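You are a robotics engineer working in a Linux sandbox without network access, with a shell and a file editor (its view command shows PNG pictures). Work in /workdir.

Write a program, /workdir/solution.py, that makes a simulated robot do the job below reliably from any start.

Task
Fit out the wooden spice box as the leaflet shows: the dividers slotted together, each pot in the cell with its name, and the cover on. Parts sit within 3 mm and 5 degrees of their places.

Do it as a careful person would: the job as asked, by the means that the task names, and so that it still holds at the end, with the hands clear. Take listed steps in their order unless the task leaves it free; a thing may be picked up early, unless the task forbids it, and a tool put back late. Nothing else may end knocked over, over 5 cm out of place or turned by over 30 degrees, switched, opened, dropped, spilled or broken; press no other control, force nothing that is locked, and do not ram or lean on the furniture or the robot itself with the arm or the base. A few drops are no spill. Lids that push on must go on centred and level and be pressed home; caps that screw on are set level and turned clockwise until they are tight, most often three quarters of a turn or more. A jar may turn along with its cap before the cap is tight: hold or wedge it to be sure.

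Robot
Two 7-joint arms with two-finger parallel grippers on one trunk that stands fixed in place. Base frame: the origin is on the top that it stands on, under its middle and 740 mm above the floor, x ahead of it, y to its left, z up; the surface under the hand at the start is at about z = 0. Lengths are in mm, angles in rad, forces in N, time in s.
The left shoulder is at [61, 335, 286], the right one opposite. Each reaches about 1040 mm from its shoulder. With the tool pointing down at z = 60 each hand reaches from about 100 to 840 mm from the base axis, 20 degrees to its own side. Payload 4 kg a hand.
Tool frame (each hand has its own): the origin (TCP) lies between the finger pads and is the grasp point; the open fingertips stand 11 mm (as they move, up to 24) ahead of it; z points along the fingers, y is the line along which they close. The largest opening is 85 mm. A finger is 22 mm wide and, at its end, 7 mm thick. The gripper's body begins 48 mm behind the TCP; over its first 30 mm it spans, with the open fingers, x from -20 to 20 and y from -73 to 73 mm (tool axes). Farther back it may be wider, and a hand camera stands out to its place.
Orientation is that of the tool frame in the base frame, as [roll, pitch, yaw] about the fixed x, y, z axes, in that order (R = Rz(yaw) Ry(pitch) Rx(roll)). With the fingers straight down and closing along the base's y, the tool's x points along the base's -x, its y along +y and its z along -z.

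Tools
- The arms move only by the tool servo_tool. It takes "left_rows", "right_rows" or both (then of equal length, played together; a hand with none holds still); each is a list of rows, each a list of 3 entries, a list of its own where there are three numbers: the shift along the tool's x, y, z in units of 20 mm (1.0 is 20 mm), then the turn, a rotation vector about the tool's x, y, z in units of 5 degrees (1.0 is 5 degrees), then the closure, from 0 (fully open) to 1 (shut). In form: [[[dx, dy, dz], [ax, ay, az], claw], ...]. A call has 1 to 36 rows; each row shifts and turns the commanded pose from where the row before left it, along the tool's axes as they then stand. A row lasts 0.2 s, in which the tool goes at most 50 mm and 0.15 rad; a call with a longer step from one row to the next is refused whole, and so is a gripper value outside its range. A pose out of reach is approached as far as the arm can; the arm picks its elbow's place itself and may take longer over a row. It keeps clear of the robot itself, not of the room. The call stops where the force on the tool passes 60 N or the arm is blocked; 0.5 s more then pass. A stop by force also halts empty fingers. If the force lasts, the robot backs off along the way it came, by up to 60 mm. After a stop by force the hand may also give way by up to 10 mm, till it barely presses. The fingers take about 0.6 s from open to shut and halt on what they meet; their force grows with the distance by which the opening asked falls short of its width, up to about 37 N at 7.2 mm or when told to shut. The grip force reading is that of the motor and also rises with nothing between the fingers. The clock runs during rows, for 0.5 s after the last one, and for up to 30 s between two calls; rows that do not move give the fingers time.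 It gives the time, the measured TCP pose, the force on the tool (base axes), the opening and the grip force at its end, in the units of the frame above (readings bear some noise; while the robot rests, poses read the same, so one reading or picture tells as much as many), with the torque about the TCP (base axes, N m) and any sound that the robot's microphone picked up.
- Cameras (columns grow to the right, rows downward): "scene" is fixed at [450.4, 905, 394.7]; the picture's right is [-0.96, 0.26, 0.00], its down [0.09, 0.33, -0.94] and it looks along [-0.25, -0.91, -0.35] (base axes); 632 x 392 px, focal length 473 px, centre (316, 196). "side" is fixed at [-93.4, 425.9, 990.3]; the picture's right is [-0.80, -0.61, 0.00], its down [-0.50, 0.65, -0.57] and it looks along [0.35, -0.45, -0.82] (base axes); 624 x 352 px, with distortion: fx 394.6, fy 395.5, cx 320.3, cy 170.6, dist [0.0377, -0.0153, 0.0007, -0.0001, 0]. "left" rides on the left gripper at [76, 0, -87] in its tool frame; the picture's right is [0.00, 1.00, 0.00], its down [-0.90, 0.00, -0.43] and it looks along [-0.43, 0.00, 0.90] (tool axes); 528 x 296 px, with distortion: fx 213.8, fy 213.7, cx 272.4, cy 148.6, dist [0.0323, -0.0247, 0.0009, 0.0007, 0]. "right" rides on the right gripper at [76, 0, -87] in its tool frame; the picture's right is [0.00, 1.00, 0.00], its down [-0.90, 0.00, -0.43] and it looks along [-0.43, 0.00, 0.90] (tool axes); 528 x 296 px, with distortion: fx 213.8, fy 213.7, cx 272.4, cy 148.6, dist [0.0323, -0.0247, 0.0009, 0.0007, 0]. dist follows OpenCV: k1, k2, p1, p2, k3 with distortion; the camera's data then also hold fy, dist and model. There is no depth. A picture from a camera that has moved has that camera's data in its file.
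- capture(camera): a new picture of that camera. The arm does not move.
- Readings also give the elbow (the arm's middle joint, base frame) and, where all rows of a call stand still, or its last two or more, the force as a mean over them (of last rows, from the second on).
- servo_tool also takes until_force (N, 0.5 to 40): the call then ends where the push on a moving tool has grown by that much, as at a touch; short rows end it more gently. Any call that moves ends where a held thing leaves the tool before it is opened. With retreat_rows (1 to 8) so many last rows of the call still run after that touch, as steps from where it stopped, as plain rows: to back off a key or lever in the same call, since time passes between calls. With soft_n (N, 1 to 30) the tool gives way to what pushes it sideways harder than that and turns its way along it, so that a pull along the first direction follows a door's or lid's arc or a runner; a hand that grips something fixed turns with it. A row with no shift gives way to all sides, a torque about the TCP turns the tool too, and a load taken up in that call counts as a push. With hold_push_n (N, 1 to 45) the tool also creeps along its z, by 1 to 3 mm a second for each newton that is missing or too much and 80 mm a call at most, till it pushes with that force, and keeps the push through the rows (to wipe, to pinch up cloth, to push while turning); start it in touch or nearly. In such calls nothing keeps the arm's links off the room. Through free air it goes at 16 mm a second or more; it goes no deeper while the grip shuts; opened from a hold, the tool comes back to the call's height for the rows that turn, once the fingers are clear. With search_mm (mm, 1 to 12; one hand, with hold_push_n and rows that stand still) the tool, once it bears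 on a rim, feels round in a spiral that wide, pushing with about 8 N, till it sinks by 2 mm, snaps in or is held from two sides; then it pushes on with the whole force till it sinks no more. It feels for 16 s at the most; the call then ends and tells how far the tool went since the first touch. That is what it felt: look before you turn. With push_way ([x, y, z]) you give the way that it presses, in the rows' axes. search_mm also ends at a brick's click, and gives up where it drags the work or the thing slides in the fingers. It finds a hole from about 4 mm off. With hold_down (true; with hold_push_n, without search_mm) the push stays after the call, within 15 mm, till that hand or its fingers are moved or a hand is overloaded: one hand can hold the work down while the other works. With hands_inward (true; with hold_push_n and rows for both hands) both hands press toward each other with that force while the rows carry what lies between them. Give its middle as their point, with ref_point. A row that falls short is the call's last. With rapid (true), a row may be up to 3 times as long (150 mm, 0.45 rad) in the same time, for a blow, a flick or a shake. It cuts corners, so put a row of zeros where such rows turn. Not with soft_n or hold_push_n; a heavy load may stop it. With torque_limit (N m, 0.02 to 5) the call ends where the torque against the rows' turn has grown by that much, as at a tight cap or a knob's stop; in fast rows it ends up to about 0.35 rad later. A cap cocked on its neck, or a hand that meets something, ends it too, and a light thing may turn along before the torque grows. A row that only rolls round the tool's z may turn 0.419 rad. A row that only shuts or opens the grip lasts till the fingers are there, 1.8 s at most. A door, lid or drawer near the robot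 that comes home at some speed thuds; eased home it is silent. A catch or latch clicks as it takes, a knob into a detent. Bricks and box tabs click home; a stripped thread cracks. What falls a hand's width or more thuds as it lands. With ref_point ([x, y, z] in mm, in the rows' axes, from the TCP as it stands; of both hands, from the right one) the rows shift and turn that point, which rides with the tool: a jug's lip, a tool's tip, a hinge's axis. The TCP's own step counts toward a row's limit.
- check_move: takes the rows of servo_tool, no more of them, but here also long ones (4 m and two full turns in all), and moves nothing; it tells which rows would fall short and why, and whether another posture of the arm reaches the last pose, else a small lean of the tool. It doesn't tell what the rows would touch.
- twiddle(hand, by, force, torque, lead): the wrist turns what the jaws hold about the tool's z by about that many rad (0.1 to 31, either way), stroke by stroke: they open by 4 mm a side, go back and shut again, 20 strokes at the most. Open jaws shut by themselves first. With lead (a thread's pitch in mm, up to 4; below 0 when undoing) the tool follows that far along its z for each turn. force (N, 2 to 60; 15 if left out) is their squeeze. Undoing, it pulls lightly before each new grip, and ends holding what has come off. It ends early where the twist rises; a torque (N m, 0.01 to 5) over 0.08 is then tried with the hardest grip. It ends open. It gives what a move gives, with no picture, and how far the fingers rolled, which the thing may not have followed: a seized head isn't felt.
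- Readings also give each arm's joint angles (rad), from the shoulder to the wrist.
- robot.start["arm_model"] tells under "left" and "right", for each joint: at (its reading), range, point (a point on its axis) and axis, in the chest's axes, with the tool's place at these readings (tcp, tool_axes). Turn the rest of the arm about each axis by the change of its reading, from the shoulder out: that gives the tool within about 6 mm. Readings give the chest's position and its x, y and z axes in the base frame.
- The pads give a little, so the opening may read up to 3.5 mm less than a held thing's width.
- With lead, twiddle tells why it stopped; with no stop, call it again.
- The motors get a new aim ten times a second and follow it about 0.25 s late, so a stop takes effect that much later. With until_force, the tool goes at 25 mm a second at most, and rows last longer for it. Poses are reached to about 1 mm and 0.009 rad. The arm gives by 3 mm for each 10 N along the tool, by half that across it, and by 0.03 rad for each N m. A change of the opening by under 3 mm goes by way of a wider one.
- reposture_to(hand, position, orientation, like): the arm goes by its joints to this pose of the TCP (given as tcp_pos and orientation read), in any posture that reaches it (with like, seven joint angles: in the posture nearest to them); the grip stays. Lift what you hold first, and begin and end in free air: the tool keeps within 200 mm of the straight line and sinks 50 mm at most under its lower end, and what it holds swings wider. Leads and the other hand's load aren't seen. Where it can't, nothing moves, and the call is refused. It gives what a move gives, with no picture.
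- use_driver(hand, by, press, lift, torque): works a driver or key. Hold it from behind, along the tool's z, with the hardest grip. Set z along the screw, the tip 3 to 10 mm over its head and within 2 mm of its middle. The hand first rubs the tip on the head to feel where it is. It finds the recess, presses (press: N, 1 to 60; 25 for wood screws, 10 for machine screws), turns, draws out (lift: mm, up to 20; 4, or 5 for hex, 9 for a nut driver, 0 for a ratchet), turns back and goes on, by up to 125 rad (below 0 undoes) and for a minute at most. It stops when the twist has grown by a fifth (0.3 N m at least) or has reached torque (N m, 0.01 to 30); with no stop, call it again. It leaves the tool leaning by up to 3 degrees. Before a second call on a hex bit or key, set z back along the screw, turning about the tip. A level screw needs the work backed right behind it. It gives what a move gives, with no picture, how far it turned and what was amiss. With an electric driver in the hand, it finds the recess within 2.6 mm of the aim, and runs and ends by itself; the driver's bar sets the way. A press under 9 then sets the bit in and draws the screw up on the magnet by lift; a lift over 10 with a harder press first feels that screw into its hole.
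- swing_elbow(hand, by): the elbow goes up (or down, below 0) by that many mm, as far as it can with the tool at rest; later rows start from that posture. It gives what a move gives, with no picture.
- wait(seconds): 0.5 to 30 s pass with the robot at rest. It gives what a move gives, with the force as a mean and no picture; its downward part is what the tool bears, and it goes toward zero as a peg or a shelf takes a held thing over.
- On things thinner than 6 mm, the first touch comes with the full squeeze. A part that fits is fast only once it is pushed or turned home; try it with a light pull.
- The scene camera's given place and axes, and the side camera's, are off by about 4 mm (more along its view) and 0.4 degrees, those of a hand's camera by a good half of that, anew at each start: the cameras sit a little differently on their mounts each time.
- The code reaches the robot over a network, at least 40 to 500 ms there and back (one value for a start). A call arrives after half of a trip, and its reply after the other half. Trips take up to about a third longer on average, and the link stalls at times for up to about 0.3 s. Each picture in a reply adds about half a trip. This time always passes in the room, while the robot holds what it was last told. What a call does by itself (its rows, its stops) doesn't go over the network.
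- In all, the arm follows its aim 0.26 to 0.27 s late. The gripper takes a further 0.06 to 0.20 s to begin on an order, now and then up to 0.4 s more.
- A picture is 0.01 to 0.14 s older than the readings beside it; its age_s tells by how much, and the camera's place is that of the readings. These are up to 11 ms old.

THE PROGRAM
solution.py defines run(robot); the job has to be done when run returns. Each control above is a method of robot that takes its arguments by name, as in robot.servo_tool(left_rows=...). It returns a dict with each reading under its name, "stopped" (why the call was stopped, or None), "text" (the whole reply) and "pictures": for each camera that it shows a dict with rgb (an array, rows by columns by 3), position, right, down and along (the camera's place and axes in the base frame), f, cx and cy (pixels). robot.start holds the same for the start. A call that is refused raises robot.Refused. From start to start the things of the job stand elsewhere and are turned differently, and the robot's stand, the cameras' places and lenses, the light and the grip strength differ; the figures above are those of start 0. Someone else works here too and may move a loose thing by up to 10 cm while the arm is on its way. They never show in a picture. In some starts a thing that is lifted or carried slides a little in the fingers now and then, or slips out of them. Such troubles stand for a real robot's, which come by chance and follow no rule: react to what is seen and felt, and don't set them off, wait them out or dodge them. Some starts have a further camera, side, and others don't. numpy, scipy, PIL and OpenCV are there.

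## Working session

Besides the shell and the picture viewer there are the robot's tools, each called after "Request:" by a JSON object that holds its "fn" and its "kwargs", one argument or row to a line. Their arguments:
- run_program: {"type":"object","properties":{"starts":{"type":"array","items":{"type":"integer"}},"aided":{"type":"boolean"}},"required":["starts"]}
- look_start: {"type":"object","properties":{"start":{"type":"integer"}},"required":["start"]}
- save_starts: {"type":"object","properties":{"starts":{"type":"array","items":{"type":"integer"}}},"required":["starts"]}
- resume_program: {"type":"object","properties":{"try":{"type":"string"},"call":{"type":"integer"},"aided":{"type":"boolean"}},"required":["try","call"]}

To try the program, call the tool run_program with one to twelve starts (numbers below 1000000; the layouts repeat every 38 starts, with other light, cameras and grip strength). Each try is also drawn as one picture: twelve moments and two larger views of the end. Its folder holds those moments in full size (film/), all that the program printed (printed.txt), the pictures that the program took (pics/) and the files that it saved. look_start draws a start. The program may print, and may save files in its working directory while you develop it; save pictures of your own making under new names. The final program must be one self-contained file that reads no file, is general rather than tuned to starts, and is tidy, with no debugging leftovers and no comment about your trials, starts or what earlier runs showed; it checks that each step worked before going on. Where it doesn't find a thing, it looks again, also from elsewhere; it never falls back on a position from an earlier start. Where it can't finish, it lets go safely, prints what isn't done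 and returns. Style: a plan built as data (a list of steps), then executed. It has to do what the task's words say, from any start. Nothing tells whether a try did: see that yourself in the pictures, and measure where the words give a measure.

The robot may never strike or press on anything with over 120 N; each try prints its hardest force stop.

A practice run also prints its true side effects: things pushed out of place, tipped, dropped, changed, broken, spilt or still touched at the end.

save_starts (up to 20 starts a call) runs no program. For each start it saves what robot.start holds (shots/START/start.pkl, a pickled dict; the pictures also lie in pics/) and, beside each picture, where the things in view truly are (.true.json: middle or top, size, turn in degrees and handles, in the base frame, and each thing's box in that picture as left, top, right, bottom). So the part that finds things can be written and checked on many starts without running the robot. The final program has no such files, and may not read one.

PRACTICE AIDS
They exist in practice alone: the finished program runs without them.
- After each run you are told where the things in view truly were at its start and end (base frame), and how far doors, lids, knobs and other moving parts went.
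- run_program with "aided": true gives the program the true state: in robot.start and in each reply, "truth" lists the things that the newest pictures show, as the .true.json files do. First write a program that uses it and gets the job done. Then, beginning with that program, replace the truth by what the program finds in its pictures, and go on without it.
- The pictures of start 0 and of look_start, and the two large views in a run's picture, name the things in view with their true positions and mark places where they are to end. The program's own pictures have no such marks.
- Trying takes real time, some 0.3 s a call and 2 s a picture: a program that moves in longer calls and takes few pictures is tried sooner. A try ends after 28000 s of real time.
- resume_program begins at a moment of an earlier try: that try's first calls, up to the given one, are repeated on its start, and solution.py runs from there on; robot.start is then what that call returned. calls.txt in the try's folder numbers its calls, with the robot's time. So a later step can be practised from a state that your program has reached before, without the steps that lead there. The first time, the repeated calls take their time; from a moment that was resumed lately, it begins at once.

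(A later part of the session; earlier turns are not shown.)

```bash
cd /workdir; ls; wc -l src/*; cat build.sh; ls runs | tail -30
```

```text
build.sh
hist
pics
runs
shots
solution.py
src
start0
tmp
tools
   152 src/a_head.py
   167 src/b_shapes.py
   260 src/c_sight.py
   343 src/d_search.py
    65 src/dev_collect.py
    23 src/dev_drop.txt
    62 src/dev_ins.py
    96 src/dev_rec.py
   320 src/e_arm.py
   950 src/f_job.py
  2438 total
#!/bin/bash
# build.sh [rec [PDIV PPOT PCOV SALT [LAST]]]
cd /workdir; cat src/[a-z]_*.py ${1:+src/dev_$1.py} > solution.py
[ -n "$2" ] && { echo "PDIV, PPOT, PCOV, SALT = $2, $3, $4, $5"; cat src/dev_drop.txt; echo "PLAN = PLAN[:${6:-99}]"; } >> solution.py
python3 -c "import ast;ast.parse(open('solution.py').read())"; wc -l solution.py
025_start7
025_start9
026_start5
027_start1
027_start10
027_start13
027_start15
027_start19
027_start21
027_start23
027_start25
027_start28
027_start30
027_start4
027_start8
028_start1
028_start18
028_start20
028_start27
028_start32
028_start33
028_start34
028_start36
028_start37
028_start8
029_start18
030_start18
030_start27
030_start28
030_start4
```

```bash
cd /workdir; cat src/a_head.py src/b_shapes.py
```

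```text
"""Fit out the spice box: slot the dividers in, set the six pots in their cells, put the cover on.

Everything is found with the hand cameras. Poses are 4 x 4 matrices in the base frame, lengths
are in mm and angles in rad. The job is the list PLAN at the end of this file.
"""
import copy
import itertools
from collections import namedtuple

import cv2
import numpy as np
from scipy.ndimage import gaussian_filter1d, maximum_filter
from scipy.optimize import linear_sum_assignment
from scipy.spatial.distance import cdist
from scipy.spatial.transform import Rotation

# ---------------------------------------------------------------------------------------------
# The parts. The frames of the box, the cover and the pots lie in the middle of their undersides,
# that of a divider in its very middle; x runs along the long side or the lettering.
# ---------------------------------------------------------------------------------------------
BOX_OUTER, BOX_LIP, BOX_INNER = (103.8, 71.8), (98.25, 66.25), (94.1, 62.1)     # half sizes
FLOOR_Z, SHOULDER_Z, GUIDE_Z, LIP_Z = 8.5, 30.7, 33.7, 37.7
DOT_RADIUS, DOT_OFFSET = 12.2, -0.95
DIVIDER_HEIGHT, DIVIDER_THICKNESS, NOTCH, CROSSING = 25.6, 4.0, 5.8, 32.0
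DIVIDER_HALF = {"long": 93.2, "short": 61.2}
NOTCHES = {"long": ((-CROSSING, CROSSING), 1), "short": ((0,), -1)}     # cut from the upper edge (1) or the lower
BOARD_Z, BOARD_HALF = 12.0, {"divider board": (225.0, 80.0), "jar board": (125.0, 85.0)}
RACK_Z, SLOT_Z = BOARD_Z + DIVIDER_HEIGHT / 2, FLOOR_Z + DIVIDER_HEIGHT / 2     # of a divider's middle
POT_RADIUS, JAR_RADIUS, WINDOW_RADIUS = 24.5, 23.8, 20.9
POT_HEIGHT, LID_HEIGHT = 47.5, 11.3
COVER_TOP, COVER_WINDOW, COVER_INNER = (103.4, 71.4), (88.3, 56.4), (99.5, 67.2)
COVER_BAR, COVER_HEIGHT, COVER_REST = 8.85, 34.0, 7.0           # it may rest on the edge of a board
KNOB_RADIUS, KNOB_FOOT, KNOB_TOP = 10.8, 45.0, 57.2
LEAFLET_HALF, LEAFLET_SLOPE, LEAFLET_LEAN = 210.0, 306.0, np.radians(30)
CELLS = {"turmeric": (-64.0, 32.0), "chilli": (0.0, 32.0), "cardamom": (64.0, 32.0),
         "salt": (-64.0, -32.0), "mustard": (0.0, -32.0), "cumin": (64.0, -32.0)}
LETTERING = {"turmeric": (30.7, 4.0), "chilli": (30.3, 6.7), "cardamom": (31.0, 3.8),      # width and height
             "salt": (26.2, 7.5), "mustard": (30.5, 4.5), "cumin": (30.5, 6.7)}


class Trouble(Exception):
    """A step did not go as planned."""


class Lost(Trouble):
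    """A thing has to be looked for."""

    def __init__(self, name):
        super().__init__(f"the {name} is not in sight")
        self.name = name


class Dropped(Exception):
    """The fingers don't hold what they should."""


# ---------------------------------------------------------------------------------------------
# Geometry
# ---------------------------------------------------------------------------------------------
DEG = np.pi / 180
DOWN = np.diag([-1.0, 1.0, -1.0, 1.0])


def shift(x=0.0, y=0.0, z=0.0):
    pose = np.eye(4)
    pose[:3, 3] = x, y, z
    return pose


def turn(x=0.0, y=0.0, z=0.0):
    pose = np.eye(4)
    pose[:3, :3] = cv2.Rodrigues(np.array([x, y, z], float))[0]
    return pose


def twist(six):
    """The pose of a shift and a rotation vector."""
    return shift(*six[:3]) @ turn(*six[3:])


def untwist(pose):
    return np.r_[pose[:3, 3], Rotation.from_matrix(pose[:3, :3]).as_rotvec()]


def inverse(pose):
    return np.linalg.inv(pose)


def carry(pose, points):
    return np.asarray(points, float) @ pose[:3, :3].T + pose[:3, 3]


def unit(vectors):
    return vectors / (np.linalg.norm(vectors, axis=-1, keepdims=True) + 1e-12)


def wrap(angle):
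    return (angle + np.pi) % (2 * np.pi) - np.pi


def yaw_of(pose):
    return np.arctan2(pose[1, 0], pose[0, 0])


def tilt_of(pose):
    return np.arccos(np.clip(pose[2, 2], -1, 1))


def slope_and_roll(pose):
    """What is left of an orientation without its yaw: a turn about y, and one about x after it."""
    return turn(y=-np.arcsin(np.clip(pose[2, 0], -1, 1))), turn(x=np.arctan2(pose[2, 1], pose[2, 2]))


def askew(pose):
    """By how much a pose is rolled about its x from the nearest quarter turn."""
    return wrap(4 * np.arctan2(pose[2, 1], pose[2, 2])) / 4


def flat(x, y, z, yaw):
    return shift(x, y, z) @ turn(z=yaw)


def pointing_down(point, yaw, lean=0.0):
    """A tool pose; a positive lean swings the fingers toward the camera's side."""
    return flat(*point, yaw) @ DOWN @ turn(y=lean)


def heading(tool):
    """The turn about the vertical of one or more tool poses, which may lean."""
    return np.arctan2(-tool[..., 1, 0] - tool[..., 0, 1], tool[..., 1, 1] - tool[..., 0, 0])


def yaw_and_swing(tool):
    """Split a tool's orientation into its turn about the vertical and its lean."""
    yaw = heading(tool)
    return yaw, untwist(DOWN @ turn(z=-yaw) @ tool)[3:]


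def alike(one, other, mm, angle):
    error = untwist(inverse(one) @ other)
    return np.linalg.norm(error[:3]) < mm and np.linalg.norm(error[3:]) < angle


def grid(*axes):
    return np.stack(np.meshgrid(*axes, indexing="ij"), -1).reshape(-1, len(axes))


def best_of(entries):
    """Of tuples that begin with a score, the one with the highest."""
    return max(entries, key=lambda entry: entry[0])


# ---------------------------------------------------------------------------------------------
# Shapes: what the cameras should see, and what the hands must not hit
# ---------------------------------------------------------------------------------------------
MATERIALS = ["table", "board", "walnut", "beech", "paper", "brass", *CELLS]


def cuboid(material, x, y, z):
    return MATERIALS.index(material), False, np.array([x, y, z], float)


def disc(material, radius, z, x=0.0, y=0.0):
    return MATERIALS.index(material), True, np.array([(x - radius, x + radius), (y - radius, y + radius), z])


def frame(material, outer, inner, z):
    """Four cuboids round a rectangular opening."""
    return ([cuboid(material, (-outer[0], outer[0]), sorted((s * inner[1], s * outer[1])), z) for s in (-1, 1)]
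            + [cuboid(material, sorted((s * inner[0], s * outer[0])), (-inner[1], inner[1]), z) for s in (-1, 1)])


class Shape:
    """Cuboids and upright cylinders, square to the shape's own axes."""

    def __init__(self, solids):
        self.material, self.round, spans = map(np.array, zip(*solids))
        self.middle, self.half = spans.mean(-1), np.ptp(spans, axis=-1) / 2
        self.low, self.high = spans[..., 0].min(0), spans[..., 1].max(0)
        points, tangents = [], []
        for middle, half, is_round in zip(self.middle, self.half, self.round):
            if is_round:
                angles = np.linspace(0, 2 * np.pi, 40, endpoint=False)
                for end in (-1, 1)[int(half[2] < 1):]:
                    points += [middle + half * [np.cos(a), np.sin(a), end] for a in angles]
                    tangents += [[-np.sin(a), np.cos(a), 0] for a in angles]
                continue
            for axis, ends in itertools.product(range(3), grid([-1, 1], [-1, 1])):
                count = max(int(half[axis] / 2), 2)
                shares = (np.arange(count) + 0.5) * 2 / count - 1
                points += [middle + half * np.insert(ends * 1.0, axis, share) for share in shares]
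                tangents += [np.eye(3)[axis]] * count
        self.points, self.tangents = np.array(points), np.array(tangents)

    def edges(self, eye):
        """Points and directions of all edges, with the cylinders' outlines as seen from eye."""
        points, tangents = [self.points], [self.tangents]
        for middle, half in zip(self.middle[self.round], self.half[self.round]):
            out = (eye - middle)[:2]
            count = int(half[2] / 1.5)
            if count and np.hypot(*out) > half[0]:
                sides = np.arctan2(out[1], out[0]) + np.arccos(half[0] / np.hypot(*out)) * np.array([-1, 1])
                angle, share = grid(sides, (np.arange(count) + 0.5) * 2 / count - 1).T
                points.append(middle + half * np.c_[np.cos(angle), np.sin(angle), share])
                tangents.append(np.tile([0.0, 0.0, 1.0], (2 * count, 1)))
        return np.vstack(points), np.vstack(tangents)

    def cast(self, eye, rays):
        """Where rays from eye first meet the shape: distance in ray lengths, material, flat faces' normal."""
        start = (eye - self.middle)[:, None]
        rays = np.where(np.abs(rays) < 1e-9, 1e-9, rays)
        centre, spread = -start / rays, self.half[:, None] / np.abs(rays)
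        across = (rays[:, :2] ** 2).sum(-1)
        nearest = -(start[self.round, :, :2] * rays[:, :2]).sum(-1) / across
        chord = nearest ** 2 - ((start[self.round, :, :2] ** 2).sum(-1) - self.half[self.round, :1] ** 2) / across
        centre[self.round, :, :2] = nearest[..., None]
        spread[self.round, :, :2] = (np.sign(chord) * np.sqrt(np.abs(chord)))[..., None]
        enter = (centre - spread).max(-1)
        enter[(enter > (centre + spread).min(-1)) | (enter < 0)] = np.inf
        solid, each = enter.argmin(0), np.arange(len(rays))
        normal = -np.eye(3)[(centre - spread)[solid, each].argmax(-1)] * np.sign(rays)
        normal[self.round[solid], :2] = 0
        return enter[solid, each], self.material[solid], normal

    def distance(self, points):
        """How far points lie from the shape; far ones are measured from the cuboid round it."""
        def beyond(over):
            return np.linalg.norm(np.maximum(over, 0), axis=-1) + np.minimum(over.max(-1), 0)
        rough = beyond(np.maximum(self.low - points, points - self.high))
        offset = points[rough < 70][:, None] - self.middle
        over = np.abs(offset) - self.half
        over[:, self.round, 0] = np.linalg.norm(offset[:, self.round, :2], axis=-1) - self.half[self.round, 0]
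        over[:, self.round, 1] = -np.inf
        rough[rough < 70] = beyond(over).min(-1)
        return rough


def pot_solids(name, x=0.0, y=0.0, z=0.0):
    neck, top = z + POT_HEIGHT - LID_HEIGHT, z + POT_HEIGHT
    return [disc(name, JAR_RADIUS, (z, neck), x, y), disc("brass", POT_RADIUS, (neck, top), x, y),
            disc(name, WINDOW_RADIUS, (top, top + 0.1), x, y)]


def box_solids():
    solids = frame("walnut", BOX_OUTER, BOX_INNER, (0, SHOULDER_Z))
    solids += frame("walnut", BOX_LIP, BOX_INNER, (SHOULDER_Z, LIP_Z))
    long, wide = BOX_INNER
    solids.append(cuboid("paper", (-long, long), (-wide, wide), (0, FLOOR_Z)))
    solids += [disc(name, DOT_RADIUS, (FLOOR_Z, FLOOR_Z + 0.05), x, y + DOT_OFFSET)
               for name, (x, y) in CELLS.items() if name != "salt"]
    for end, side in grid([-1, 1], [-1, 1]):
        beside = np.sort(side * np.array([2.5, 6.5]))
        solids.append(cuboid("beech", sorted((end * (long - 5), end * long)), beside, (FLOOR_Z, GUIDE_Z)))
        solids += [cuboid("beech", x + beside, sorted((end * (wide - 5), end * wide)), (FLOOR_Z, GUIDE_Z))
                   for x in (-CROSSING, CROSSING)]
    return solids


def divider_shape(half, notches, edge):
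    thick = (-DIVIDER_THICKNESS / 2, DIVIDER_THICKNESS / 2)
    cuts = [x + side * NOTCH / 2 for x in notches for side in (-1, 1)]
    whole, notched = (sorted((0, side * DIVIDER_HEIGHT / 2)) for side in (-edge, edge))
    return Shape([cuboid("beech", (-half, half), thick, whole)]
                 + [cuboid("beech", x, thick, notched) for x in np.reshape([-half, *cuts, half], (-1, 2))])


def cover_shape():
    top = (COVER_HEIGHT - 5, COVER_HEIGHT)
    return Shape(frame("walnut", BOX_OUTER, COVER_INNER, (0, top[0]))
                 + frame("walnut", COVER_TOP, COVER_WINDOW, top)
                 + [cuboid("walnut", (-COVER_WINDOW[0], COVER_WINDOW[0]), (-COVER_BAR, COVER_BAR), top),
                    disc("brass", 7.5, (COVER_HEIGHT, KNOB_FOOT)),
                    disc("brass", KNOB_RADIUS, (KNOB_FOOT, KNOB_TOP))])


SHAPES = {"box": Shape(box_solids()), "cover": cover_shape(),
          **{kind: divider_shape(half, *NOTCHES[kind]) for kind, half in DIVIDER_HALF.items()},
          "leaflet": Shape([cuboid("paper", (-LEAFLET_HALF, LEAFLET_HALF), (0, 2), (0, LEAFLET_SLOPE))]),
          "stand": Shape([cuboid("paper", (-LEAFLET_HALF, LEAFLET_HALF), (z * np.tan(LEAFLET_LEAN), 200), (0, z))
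                          for z in (40, 120, 200)]),
          **{name: Shape([cuboid("board", (-x, x), (-y, y), (0, BOARD_Z))]) for name, (x, y) in BOARD_HALF.items()},
          **{name: Shape(pot_solids(name)) for name in CELLS}}


class Thing:
    def __init__(self, kind, pose):
        self.kind, self.pose, self.shape = kind, pose, SHAPES[kind]

    @property
    def middle(self):
        return carry(self.pose, (self.shape.low + self.shape.high) / 2)

    @property
    def corners(self):
        """The eight corners round each of its solids."""
        return carry(self.pose, self.shape.middle[:, None] + self.shape.half[:, None] * grid(*[(-1, 1)] * 3))

    def distance(self, points):
        return self.shape.distance(carry(inverse(self.pose), points))


def cast(things, eye, rays):
    """Distance, material, upward share of the normal and thing's number for each ray; -1 is no thing."""
    depth, material = np.full(len(rays), np.inf), np.zeros(len(rays), int)
    upward, owner = np.ones(len(rays)), np.full(len(rays), -1)
    for number, thing in enumerate(things):
        start, ways = carry(inverse(thing.pose), eye), rays @ thing.pose[:3, :3]
        low, high = thing.shape.low, thing.shape.high
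        miss = np.linalg.norm(np.cross(unit(ways), (low + high) / 2 - start), axis=-1)
        near = np.flatnonzero(miss < np.linalg.norm(high - low) / 2)
        if len(near):
            far, stuff, normal = thing.shape.cast(start, ways[near])
            first = far < depth[near]
            near = near[first]
            depth[near], material[near], owner[near] = far[first], stuff[first], number
            upward[near] = normal[first] @ thing.pose[2, :3]
    return depth, material, upward, owner
```

```bash
cd /workdir; sed -n 1,480p src/f_job.py
```

```text
# ---------------------------------------------------------------------------------------------
# How the parts are held
# ---------------------------------------------------------------------------------------------
# width: between the pads; opening: to come and go; aim: height over its place at which a part is
# lined up; gates: heights at which it has to be free of touch; press: the force that seats it;
# slack: how far over its place it may seem to be when it is down; least: the hand's clearance.
Handling = namedtuple("Handling", "width opening aim gates press slack least", defaults=[0])
DIVIDER = Handling(DIVIDER_THICKNESS, 15, 33, (27, 23), 8, 2.5)
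EDGEWISE = DIVIDER._replace(width=DIVIDER_HEIGHT, opening=34)
SHUT = DIVIDER._replace(width=0, opening=0)     # to drag a divider with the fingertips
POT = Handling(2 * POT_RADIUS, 58, 6, (), 5, 7)
HANDLING = {"long": DIVIDER, "short": DIVIDER, "cover": Handling(2 * KNOB_RADIUS, 44, 11, (4,), 10, 2.5),
            **dict.fromkeys(CELLS, POT)}
# Where room is short, the fingers open with less play, then grip less deep, and at last may brush a neighbour.
Pinch = namedtuple("Pinch", "play shallow least")
PINCHES = [Pinch(1.0, False, 0), Pinch(0.5, False, 0), Pinch(0.5, True, 0), Pinch(0.5, True, -2.5),
           Pinch(0.5, True, -6)]
HOVER, NEAR = 100.0, 28.0                       # how far back from a grip the hand stops to look
TAKING = 28.0                                   # the opening with which a hand takes a divider from the other
SLIPS = [(0, 2, 0), (0, 8, 0), (6, 0, 0), (-6, 0, 0),       # along the tool's x and z, and degrees about its y
         *[(0, 3, way * angle) for angle in (10, 20, 32, 45) for way in (1, -1)]]
EASY_LEANS, STEEP_LEANS, ALL_LEANS = range(-30, 31, 10), range(-60, 61, 15), range(-150, 151, 15)
IN_GUIDES = np.array([0.1, 0.2, 8, 0.003, 0.08, 0.002])     # how far a slotted divider may give, in its own axes
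IN_HAND = np.array([4, 1, 2, 0.01, 0.05, 0.02])             # how far a part may give, in the tool's axes


def grips_of(kind, leans, shallow=False):
    """Tool poses in a part's frame; the tool may lean about the line along which the fingers close."""
    grips = []
    for lean in np.array(leans) * DEG:
        slant = abs(np.sin(lean))
        if kind in DIVIDER_HALF:
            yaws, touch, beyond = (0, 180), (-18, 0, DIVIDER_HEIGHT / 2 - 9), 7 - 9 * slant - 8 * shallow
        elif kind == "cover":
            yaws, touch, beyond = range(0, 360, 30), (0, 0, KNOB_TOP - 7), 10 - 9 * slant
        else:
            yaws, touch = range(0, 360, 15), (0, 0, POT_HEIGHT / 2 + 16 * np.cos(lean))
            beyond = 5.5 - (4 + 8.5 * slant) * shallow
        grips += [turn(z=yaw * DEG) @ shift(*touch) @ DOWN @ turn(y=lean)
                  @ shift(z=beyond - fingertip(HANDLING[kind].width)) for yaw in yaws]
    return np.array(grips)


def edge_grips(kind, pose):
    """Tool poses that close level on a lying divider's long edges, toward one end, which leaves room for a second hand.

    They stop just short of it; the rest of the way is felt.
    """
    places, leans = np.arange(36, DIVIDER_HALF[kind] - 5, 10), np.array(EASY_LEANS) * DEG
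    upward = turn(x=np.copysign(90 * DEG, pose[2, 1]) - askew(pose))
    return np.array([shift(end * x) @ upward @ turn(z=yaw) @ shift(z=-5) @ turn(y=lean)
                     @ shift(z=-fingertip(DIVIDER_HEIGHT) - 11 * abs(np.tan(lean)))
                     for x, end, yaw, lean in grid(places, (-1, 1), (0, np.pi), leans)])


def end_grips(shallow):
    """Tool poses that take a lying pot by its lid and its bottom."""
    return np.array([flat(0, 0, POT_HEIGHT / 2, yaw * DEG) @ turn(y=90 * DEG) @ turn(z=side * 90 * DEG)
                     @ shift(z=-8 - 4 * shallow - fingertip(POT_HEIGHT))
                     for yaw, side in grid(range(0, 360, 15), (-1, 1))])


OFFERS = np.array([flat(x, y, z, yaw * DEG) @ turn(x=roll * DEG) for x, y, z, yaw, roll in grid(
    (240, 320, 400), (-120, 0, 120), (170, 250, 330), (-40, -20, 0, 20, 40, 140, 160, 180, 200, 220), (-45, 45))])


def handling_of(kind, grip, pinch):
    usual = EDGEWISE if kind in DIVIDER_HALF and abs(grip[2, 1]) > 0.7 else HANDLING[kind]
    return usual._replace(opening=usual.width + pinch.play * (usual.opening - usual.width), least=pinch.least)


def balls_round(thing):
    """Balls that fill a thing, as rows of x, y, z, radius."""
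    low, high = thing.shape.low, thing.shape.high
    if thing.kind in CELLS:
        return np.c_[carry(thing.pose, np.vstack([ring(16, 10, 8), ring(16, 38, 8)])), np.full(16, 10)]
    radius = 13.0
    axes = [np.linspace(a + radius, b - radius, int((b - a) / 24) + 1) if b - a > 2 * radius else [(a + b) / 2]
            for a, b in zip(low, high)]
    centres = carry(thing.pose, grid(*axes[:2], axes[2][:1]))
    return np.c_[centres, np.full(len(centres), radius)]


# ---------------------------------------------------------------------------------------------
# What is where
# ---------------------------------------------------------------------------------------------
PARKED = {"left": pointing_down((440, -45, 700), 135 * DEG, 60 * DEG), "right": HOMES["right"]}
LOOKOUTS = [[("right", pointing_down((350, -224, 430), 90 * DEG)),
             ("right", pointing_down((350, -540, 430), 90 * DEG, 30 * DEG)), ("right", HOMES["right"]),
             ("left", HOMES["left"]), ("left", pointing_down((300, 170, 440), 90 * DEG, -20 * DEG))],
            [("right", pointing_down((450, -540, 380), 150 * DEG)), ("right", pointing_down((230, -580, 380), 0)),
             ("right", pointing_down((280, -100, 380), 180 * DEG)),
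             ("left", pointing_down((300, 330, 400), 180 * DEG))]]
TABLE = (450, -110), (540, 790), 4              # the middle, half size and cell of a chart of all within reach
KINDS = {"box": "box", "cover": "cover", "long divider": "long", "left divider": "short", "right divider": "short",
         **{name: name for name in CELLS}}


def viewpoints(point, leans, offsets):
    """Tool poses, turned every way and at these leans, with the camera at these offsets from a point."""
    return np.array([pointing_down(point, yaw * DEG, lean * DEG) @ shift(*offset - CAMERA_AT)
                     for yaw in range(0, 360, 20) for lean in leans for offset in np.array(offsets)])


class Scene:
    """The two arms and what they know of the things on the table."""

    def __init__(self, robot):
        self.robot = robot
        self.arms = {side: Arm(robot, side) for side in ("left", "right")}
        self.things = {}
        self.placed = {}                        # poses in the box's frame of the parts that are in it
        self.held = self.grip = None            # the name of what the working arm holds; its pose in the tool frame
        self.arm = self.arms["right"]
        self.table, self.boards = None, []      # the chart of the survey; the flat boards on the table
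        self.fixed = [capsule([0, 0, 0], [0, 0, 40], 70), capsule([0, 0, 80], [-200, 0, 900], 45)]
        self.fixed += [capsule(arm.shoulder * [1, 1, 0], arm.shoulder, 52) for arm in self.arms.values()]

    def others(self, name):
        return [thing for other, thing in self.things.items() if other != name]

    def model(self, name):
        """A copy of a thing that may be fitted to pictures, and the other things; the box comes with its pots."""
        thing, pots = copy.copy(self.things[name]), [pot for pot in CELLS if name == "box" and pot in self.placed]
        if pots:
            thing.shape = Shape(sum((pot_solids(pot, *self.placed[pot][:3, 3]) for pot in pots), box_solids()))
        return thing, [self.things[other] for other in self.things if other != name and other not in pots]

    def solids(self, but=None):
        """The floor and all that stands on it; only for a divider may the fingers go down beside the boards."""
        boards = [board.distance for board in self.boards if KINDS.get(but) in DIVIDER_HALF]
        return [wall([0, 0, -1], 0 if boards else -BOARD_Z), *boards, *self.fixed,
                *[thing.distance for name, thing in self.things.items() if name not in (but, self.held)]]

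    def in_the_open(self, places):
        """Those of some places that are not in the robot, the leaflet's stand or a wall."""
        return places[np.min([solid(np.c_[places, np.full(len(places), 25)]) for solid in self.fixed], 0) > 5]

    def partner(self, arm):
        return self.arms["left" if arm.side == "right" else "right"]

    def obstacles(self, arm, but=None):
        """What an arm has to avoid once the other one is parked."""
        return self.solids(but) + self.partner(arm).solids(PARKED[self.partner(arm).side], 25)

    # -- getting about --
    def rise(self):
        """Bring both hands from wherever they start to above everything."""
        for side in ("right", "left"):
            self.arm = self.arms[side]
            self.arm.go_home()

    def travel(self, arm, pose):
        held = [self.things[self.held].distance] if self.held and arm is not self.arm else []
        arm.go(pose, self.solids() + self.partner(arm).solids() + held)

    def park(self, arm):
        """Take an arm out of the way; if it is hemmed in, the other one goes first."""
        try:
            if not arm.at(PARKED[arm.side]):
                self.travel(arm, PARKED[arm.side])
        except Trouble:
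            for each in (self.partner(arm), arm):
                self.travel(each, PARKED[each.side])

    def go(self, pose):
        """Move the working arm, with the other one out of its way."""
        self.park(self.partner(self.arm))
        self.travel(self.arm, pose)

    def look_at(self, point, height=200, slant=0.55, roll=None, arms=None, away=0):
        """Look at a point from so high over it and at this slant, with the camera so far away from where it is."""
        poses = viewpoints(point, (0, -20, 20, -40, 40), [(slant * height, 0, -height)])
        moved = np.linalg.norm((poses - self.arm.pose)[:, :3] @ np.r_[CAMERA_AT, 1], axis=-1)
        options = []
        for arm in arms or self.arms.values():
            costs = arm.costs([poses], self.obstacles(arm), arm.gap) + 2 * (arm is not self.arm)
            costs += 0.7 * np.abs(arm.roll(poses) - (arm.roll(arm.pose) if roll is None else roll))
            costs += 0.15 * np.maximum(away - moved, 0)
            options += [(costs[k], arm, poses[k]) for k in np.argsort(costs)[:3] if np.isfinite(costs[k])]
        for _, self.arm, pose in sorted(options, key=lambda option: option[0]):
            if arms is None:
                self.calibrate(self.arm)
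            try:
                self.go(pose)
                return self.arm.look()
            except Trouble as trouble:
                print(trouble)
        raise Trouble(f"no camera gets to see the place {np.round(point)}")

    def post_watcher(self):
        """Bring the other hand to where its camera sees the held divider's side."""
        watcher, thing = self.partner(self.arm), self.things[self.held]
        point = thing.middle * [1, 1, 0] + [0, 0, 60]
        offsets = grid([0.4], [-0.6, 0, 0.6], [-1])
        poses = viewpoints(point, range(-45, 76, 15), np.vstack([far * unit(offsets) for far in (220, 280, 360)]))
        sights = poses[:, :3] @ np.r_[CAMERA_AT, 1] - point
        solids = self.solids() + self.arm.solids(margin=15) + self.arm.solids(shift(z=-70) @ self.arm.pose, 15)
        costs = watcher.costs([poses], solids, watcher.gap) + 0.04 * np.linalg.norm(sights, axis=-1)
        costs += 40 * np.maximum(0.62 - np.abs(unit(sights) @ thing.pose[:3, 1]), 0)
        costs += 40 * np.maximum(np.abs(unit(sights)[:, 2] - 0.6) - 0.15, 0)
        for k in np.argsort(costs)[:min(np.isfinite(costs).sum(), 150)]:
            if watcher.route(watcher.pose, poses[k], solids) is not None:
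                return self.travel(watcher, poses[k])
        raise Trouble(f"the {watcher.side} camera doesn't get to see the {self.held}")

    def side_view(self):
        """The other hand's view of the held divider, made to agree with the box where that is in it."""
        watcher = self.partner(self.arm)
        if watcher.at(PARKED[watcher.side]):
            self.post_watcher()
        view, eye, (box, others) = watcher.look(), copy.copy(watcher.eye), self.model("box")
        view.hide([carry(self.arm.pose, corners) for corners in finger_outlines(self.arm.gap) + HAND_OUTLINES])
        view.eye = eye
        if fit(box, [view], others, FIXED, (7, 4, 2.5, 2), calibrate=eye) < 0.4:
            view.eye = watcher.eye
        return view

    def look_again(self, point, height=200):
        """Look at a point from another side than the working hand's camera does now."""
        roll = self.arm.roll(self.arm.pose)
        return self.look_at(point, height, roll=roll - np.copysign(0.85, roll), arms=[self.arm], away=80)

    def calibrate(self, arm):
        """Learn how an arm's camera sits, from looks at the box from several sides."""
        box, views = self.things["box"], []
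        if arm.eye.calibrated:
            return
        way = np.sign(arm.roll(arm.pose)) or 1.0
        for height, slant, roll in ((200, 0.3, 1.5), (200, 0.75, 0), (140, 0.35, 0), (180, 0.3, -1.5)):
            before = box.middle
            views.append(self.look_at(before, height, slant, way * roll, [arm]))
            self.find("box", views[-1])
            self.move("box", flat(*box.pose[:2, 3], 0, yaw_of(box.pose)))
            if len(views) > 1 and np.linalg.norm(box.middle - before) > 14:
                raise Trouble("the box has moved")
        box, others = self.model("box")
        if fit(box, views, others, reaches=(10, 7, 4, 2.5, 2), calibrate=arm.eye) < 0.5:
            arm.eye.correction = np.eye(4)
            raise Trouble("the looks at the box don't agree")
        self.move("box", box.pose)
        arm.eye.calibrated = True

    # -- finding things --
    def look_out(self, lookouts):
        views = []
        for side, pose in sorted(lookouts, key=lambda lookout: lookout[0] != self.arm.side):
            try:
                self.arm = self.arms[side]
                self.go(pose)
                views.append(self.arm.look())
            except Trouble as trouble:
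                print(trouble)
        return views

    def survey(self):
        """Look over the whole table and find all things."""
        views = []
        for lookouts in LOOKOUTS:
            views += self.look_out(lookouts)
            try:
                return self.take_stock(views)
            except Lost as lost:
                print(lost)
        raise Trouble("not all things were found")

    def take_stock(self, views):
        def best(name, pattern, yaws, z=0.0, least=0.5):
            score, pose = Chart(rest, *TABLE).best(pattern, yaws * DEG, shift(z=z))
            if score < least:
                raise Lost(name)
            return pose

        def note(name, *sought):
            self.things[name] = Thing(KINDS[name], best(name, *sought))
            return [view.beside([self.things[name]]) for view in rest]

        rest = views
        if "leaflet" not in self.things:
            foot = best("leaflet", leaflet_pattern(), np.arange(-165, -14, 1.5), least=0.7)
            self.fixed += [wall(*side) for side in walls(Chart(views, *TABLE), foot)] + [Thing("stand", foot).distance]
            self.things["leaflet"] = Thing("leaflet", foot @ turn(x=-LEAFLET_LEAN))
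        rest = [view.beside([self.things["leaflet"]]) for view in views]
        rest = note("cover", PATTERNS["cover"], np.arange(0, 180, 5), COVER_REST)
        rest = note("box", EMPTY_BOX, np.arange(0, 360, 6))
        for name, kind in KINDS.items():
            if kind in DIVIDER_HALF:
                rest = note(name, PATTERNS[kind], np.arange(0, 180, 3), RACK_Z)
        table = Chart(rest, *TABLE)
        self.take_stock_of_pots(views, table)
        for kind, half in BOARD_HALF.items():
            self.boards.append(Thing(kind, best(kind, board_pattern(half), np.arange(0, 180, 1.5), least=0)))
            rest = [view.beside(self.boards) for view in rest]
        self.table = table

    def take_stock_of_pots(self, views, table):
        """Look closely at the likely places till all pots are found, and name them by colour and label."""
        known = [thing for name, thing in self.things.items() if name not in CELLS]
        pots, close = [], []
        for place in self.in_the_open(pot_places(table, known))[:len(CELLS) + 3]:
            if len(pots) == len(CELLS) or any(np.linalg.norm(pot.middle[:2] - place) < 35 for pot in pots):
                continue
            view = self.look_at(np.r_[place, 30])
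            found = [(*find_pot([view], place, known + pots), view)]
            if found[0][0] < 0.6:
                view = self.look_again(np.r_[place, 30])
                found.append((*find_pot([view], place, known + pots), view))
            share, pose, view = best_of(found)
            if share > 0.42:
                pots.append(Thing("salt", pose))
                close.append(view)
        if len(pots) < len(CELLS):
            raise Lost("last pot")
        scores = [[*name_scores(pot.pose, [view], views).values()] for pot, view in zip(pots, close)]
        for name, row in zip(CELLS, linear_sum_assignment(np.transpose(scores), maximize=True)[1]):
            clearness, pose = read_label(name, pots[row].pose, close[row])
            self.things[name] = Thing(name, pose if clearness > LEGIBLE else pots[row].pose)

    def refine(self, name, view, reaches=(4, 2.5, 2), least=0.0):
        """Correct a thing's pose from a view, unless less than a share of its edges fit; give that share."""
        thing, others = self.model(name)
        if name in CELLS:
            share, thing.pose = fit_pot(name, [thing.pose], [view], others, reaches)
        else:
            level = name != "cover" and view.eye.calibrated
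            share = fit(thing, [view], others, ON_TABLE if level else PROPPED, reaches)
        if share >= least:
            self.move(name, thing.pose)
        return share

    def move(self, name, pose):
        """Note a thing's new pose; the box takes along what is in it."""
        self.things[name].pose = pose
        if name == "box":
            for part, place in self.placed.items():
                self.things[part].pose = pose @ place

    def check_name(self, name, view):
        """If the pot taken for this one clearly bears another name, the two change places in the notes."""
        pot = self.things[name]
        other = self.things[name_of(pot.pose, [view])]
        if other is not pot and read_label(other.kind, pot.pose, view)[0] > LEGIBLE + 0.15:
            pot.pose, other.pose = other.pose, pot.pose
            raise Lost(name)

    def locate_pot(self, name, view):
        pot, others = self.things[name], self.others(name)
        if self.refine(name, view, (7, 4, 2.5, 2), least=0.5) >= 0.5:
            return self.check_name(name, view)
        for place in pot_places(Chart([view.beside(others)], pot.middle[:2], 170, 3), others)[:2]:
            share, pose = find_pot([view], place, others, name)
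            unmoved = np.linalg.norm(Thing(name, pose).middle - pot.middle) < 10
            if share > 0.3 and unmoved or share > 0.45 and name_of(pose, [view]) == name:
                return self.move(name, pose)
        raise Lost(name)

    def locate(self, name, view):
        """Find a thing in a close view, though it may have been shifted by a hand's width."""
        if name in CELLS:
            return self.locate_pot(name, view)
        thing, fits = self.things[name], []
        before, (slope, roll) = thing.pose, slope_and_roll(thing.pose)

        def attempt(pose, reaches):
            self.move(name, pose)
            fits.append((self.refine(name, view, reaches), thing.pose))
            return fits[-1][0]

        if max(attempt(before, (3, 2)), attempt(before, (6, 4, 2.5, 2))) < 0.65 or thing.kind in DIVIDER_HALF:
            chart, yaws = Chart([view.beside(self.others(name))], before[:2, 3], 240, 3), np.arange(-45, 46, 3) * DEG
            guess = chart.best(PATTERNS[thing.kind], yaw_of(before) + yaws, shift(z=before[2, 3]) @ slope)[1]
            attempt(guess @ roll, (12, 8, 5, 3, 2))
        share, pose = best_of(fits)
        found = share > (0.35 if name == "box" and alike(before, pose, 4, 2 * DEG) else 0.45)
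        self.move(name, pose if found else before)
        if not found:
            raise Lost(name)
        if thing.kind in DIVIDER_HALF and abs(pose[2, 1]) > 0.7:
            thing.pose = by_notches(thing.kind, pose, [view])

    def find(self, name, view):
        """Locate a thing in a view, or else from higher up and another side."""
        try:
            self.locate(name, view)
        except Lost:
            self.locate(name, self.look_again(self.things[name].middle, 290))

    def search(self, name, place):
        """Look at a place from three sides for a thing that may lie anyhow; say whether it is there."""
        thing, others, point = self.things[name], self.others(name), np.r_[place, 20]
        views, arms = [], self.arms.values() if name == "box" else None
        for roll in np.copysign(1.1, self.arm.roll(self.arm.pose)) * np.array([1, 0, -1]):
            views.append(self.look_at(point, 220, roll=roll, arms=arms, away=80 * bool(views)))
            arms = [self.arm]
        chart = Chart([view.beside(others) for view in views], place, 240, 3)
        if name in CELLS:
            fits = (find_pot(views, place, others, name, (24, 35, 46, 58, 80))
                    for place in fallen_pot_places(chart, rises=(0, 25, 50)))
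        else:
            fits = [fit_fallen(thing.kind, fallen_poses(thing, chart)[:3], views, others)]
        for share, pose in fits:
            if share > 0.45 and (name not in CELLS or name_of(pose, views) == name):
                self.move(name, pose)
                return True
        return False

    def seek(self, name):
        """Look for a thing that has fallen or gone: round its last place, and then all over the table."""
        thing, views = self.things[name], []
        if self.search(name, thing.middle[:2]):
            return
        for lookouts in LOOKOUTS:
            views += [view.beside(self.others(name)) for view in self.look_out(lookouts)]
            chart = Chart(views, *TABLE)
            if name in CELLS:
                taken = [self.things[pot] for pot in CELLS if pot != name]
                places = self.in_the_open(fallen_pot_places(chart, taken))[:4]
            else:
                places = [pose[:2, 3] for pose in fallen_poses(thing, chart)[:1]]
            if any(self.search(name, place) for place in places):
                return
        raise Trouble(f"the {name} is nowhere to be seen")


# ---------------------------------------------------------------------------------------------
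# The work
# ---------------------------------------------------------------------------------------------
Choice = namedtuple("Choice", "arm grip goal handling")


def cheapest(options):
    """Of pairs of a score and a choice, the best choice, or None if none is possible."""
    score, choice = best_of(options + [(-np.inf, None)])
    return choice if np.isfinite(score) else None


class Job(Scene):
    def __init__(self, robot):
        super().__init__(robot)
        self.origin = self.handling = None      # where the held part came from, and how it is held
        self.lost = []                          # the names of things that have to be looked for
        self.tried, self.failed = None, []      # the tool pose being worked at; those at which trouble came up

    @property
    def edgewise(self):
        return self.handling.width == EDGEWISE.width

    # -- choosing --
    def costs(self, arm, name, poses, handling):
        """How awkward it is to take or leave a part at each of these tool poses."""
        costs = arm.costs([poses, poses @ shift(z=-NEAR), poses @ shift(z=-HOVER), shift(z=SAFE_Z) @ poses],
                          self.obstacles(arm, but=name), handling.opening, handling.least)
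        for pose in self.failed:
            costs += 5 * (np.abs(poses - pose)[:, :3] < [0.3, 0.3, 0.3, 50]).all((1, 2))
        return costs

    def choose(self, name, grips, goals, pinch, arms=None, frame=shift(), rolling=False):
        """The choice of arm, grip and goal with which a part is moved most easily, or None.

        The goals are given in frame. With rolling, each is turned about the part's own axis to suit the grip.
        """
        picks, handling, options = self.things[name].pose @ grips, handling_of(KINDS[name], grips[0], pinch), []
        rolls = np.array([turn(z=-np.arctan2(grip[1, 2], grip[0, 2]) * rolling) for grip in grips])
        for arm in arms or self.arms.values():
            costs = self.costs(arm, name, picks, handling) + 1.0 * (not arm.eye.calibrated)
            costs += 0.3 * np.abs(arm.roll(picks) - arm.roll(arm.pose)) if arm is self.arm else 1.5
            costs += 1.5 * np.abs(grips[:, 1, 1]) * (name == "cover") + 2 * (name in CELLS and arm.side == "left")
            good = np.argsort(costs)[:min(np.isfinite(costs).sum(), 7000 // max(len(goals), 1))]
            for goal in goals if len(good) else ():
                total = costs[good] + self.costs(arm, name, frame @ goal @ rolls[good] @ grips[good], handling)
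                best = good[total.argmin()]
                options.append((-total.min(), Choice(arm, grips[best], goal @ rolls[best], handling)))
        return cheapest(options)

    def free_spots(self, name, arm):
        """Level poses on bare table with room for a part, on an arm's own side, some near its base and some far."""
        bare, size = (self.table.map("table", 0) > 0.5).astype(np.uint8), self.things[name].shape.high[0]
        margin = self.table.cell * cv2.distanceTransform(cv2.medianBlur(bare, 5), cv2.DIST_L2, 3)[::6, ::6].ravel()
        points = np.c_[self.table.places[::6, ::6].reshape(-1, 2), np.full(len(margin), 30)][margin > size + 17]
        room = np.min([solid(points) for solid in self.fixed + [thing.distance for thing in self.others(name)]], 0) - size
```

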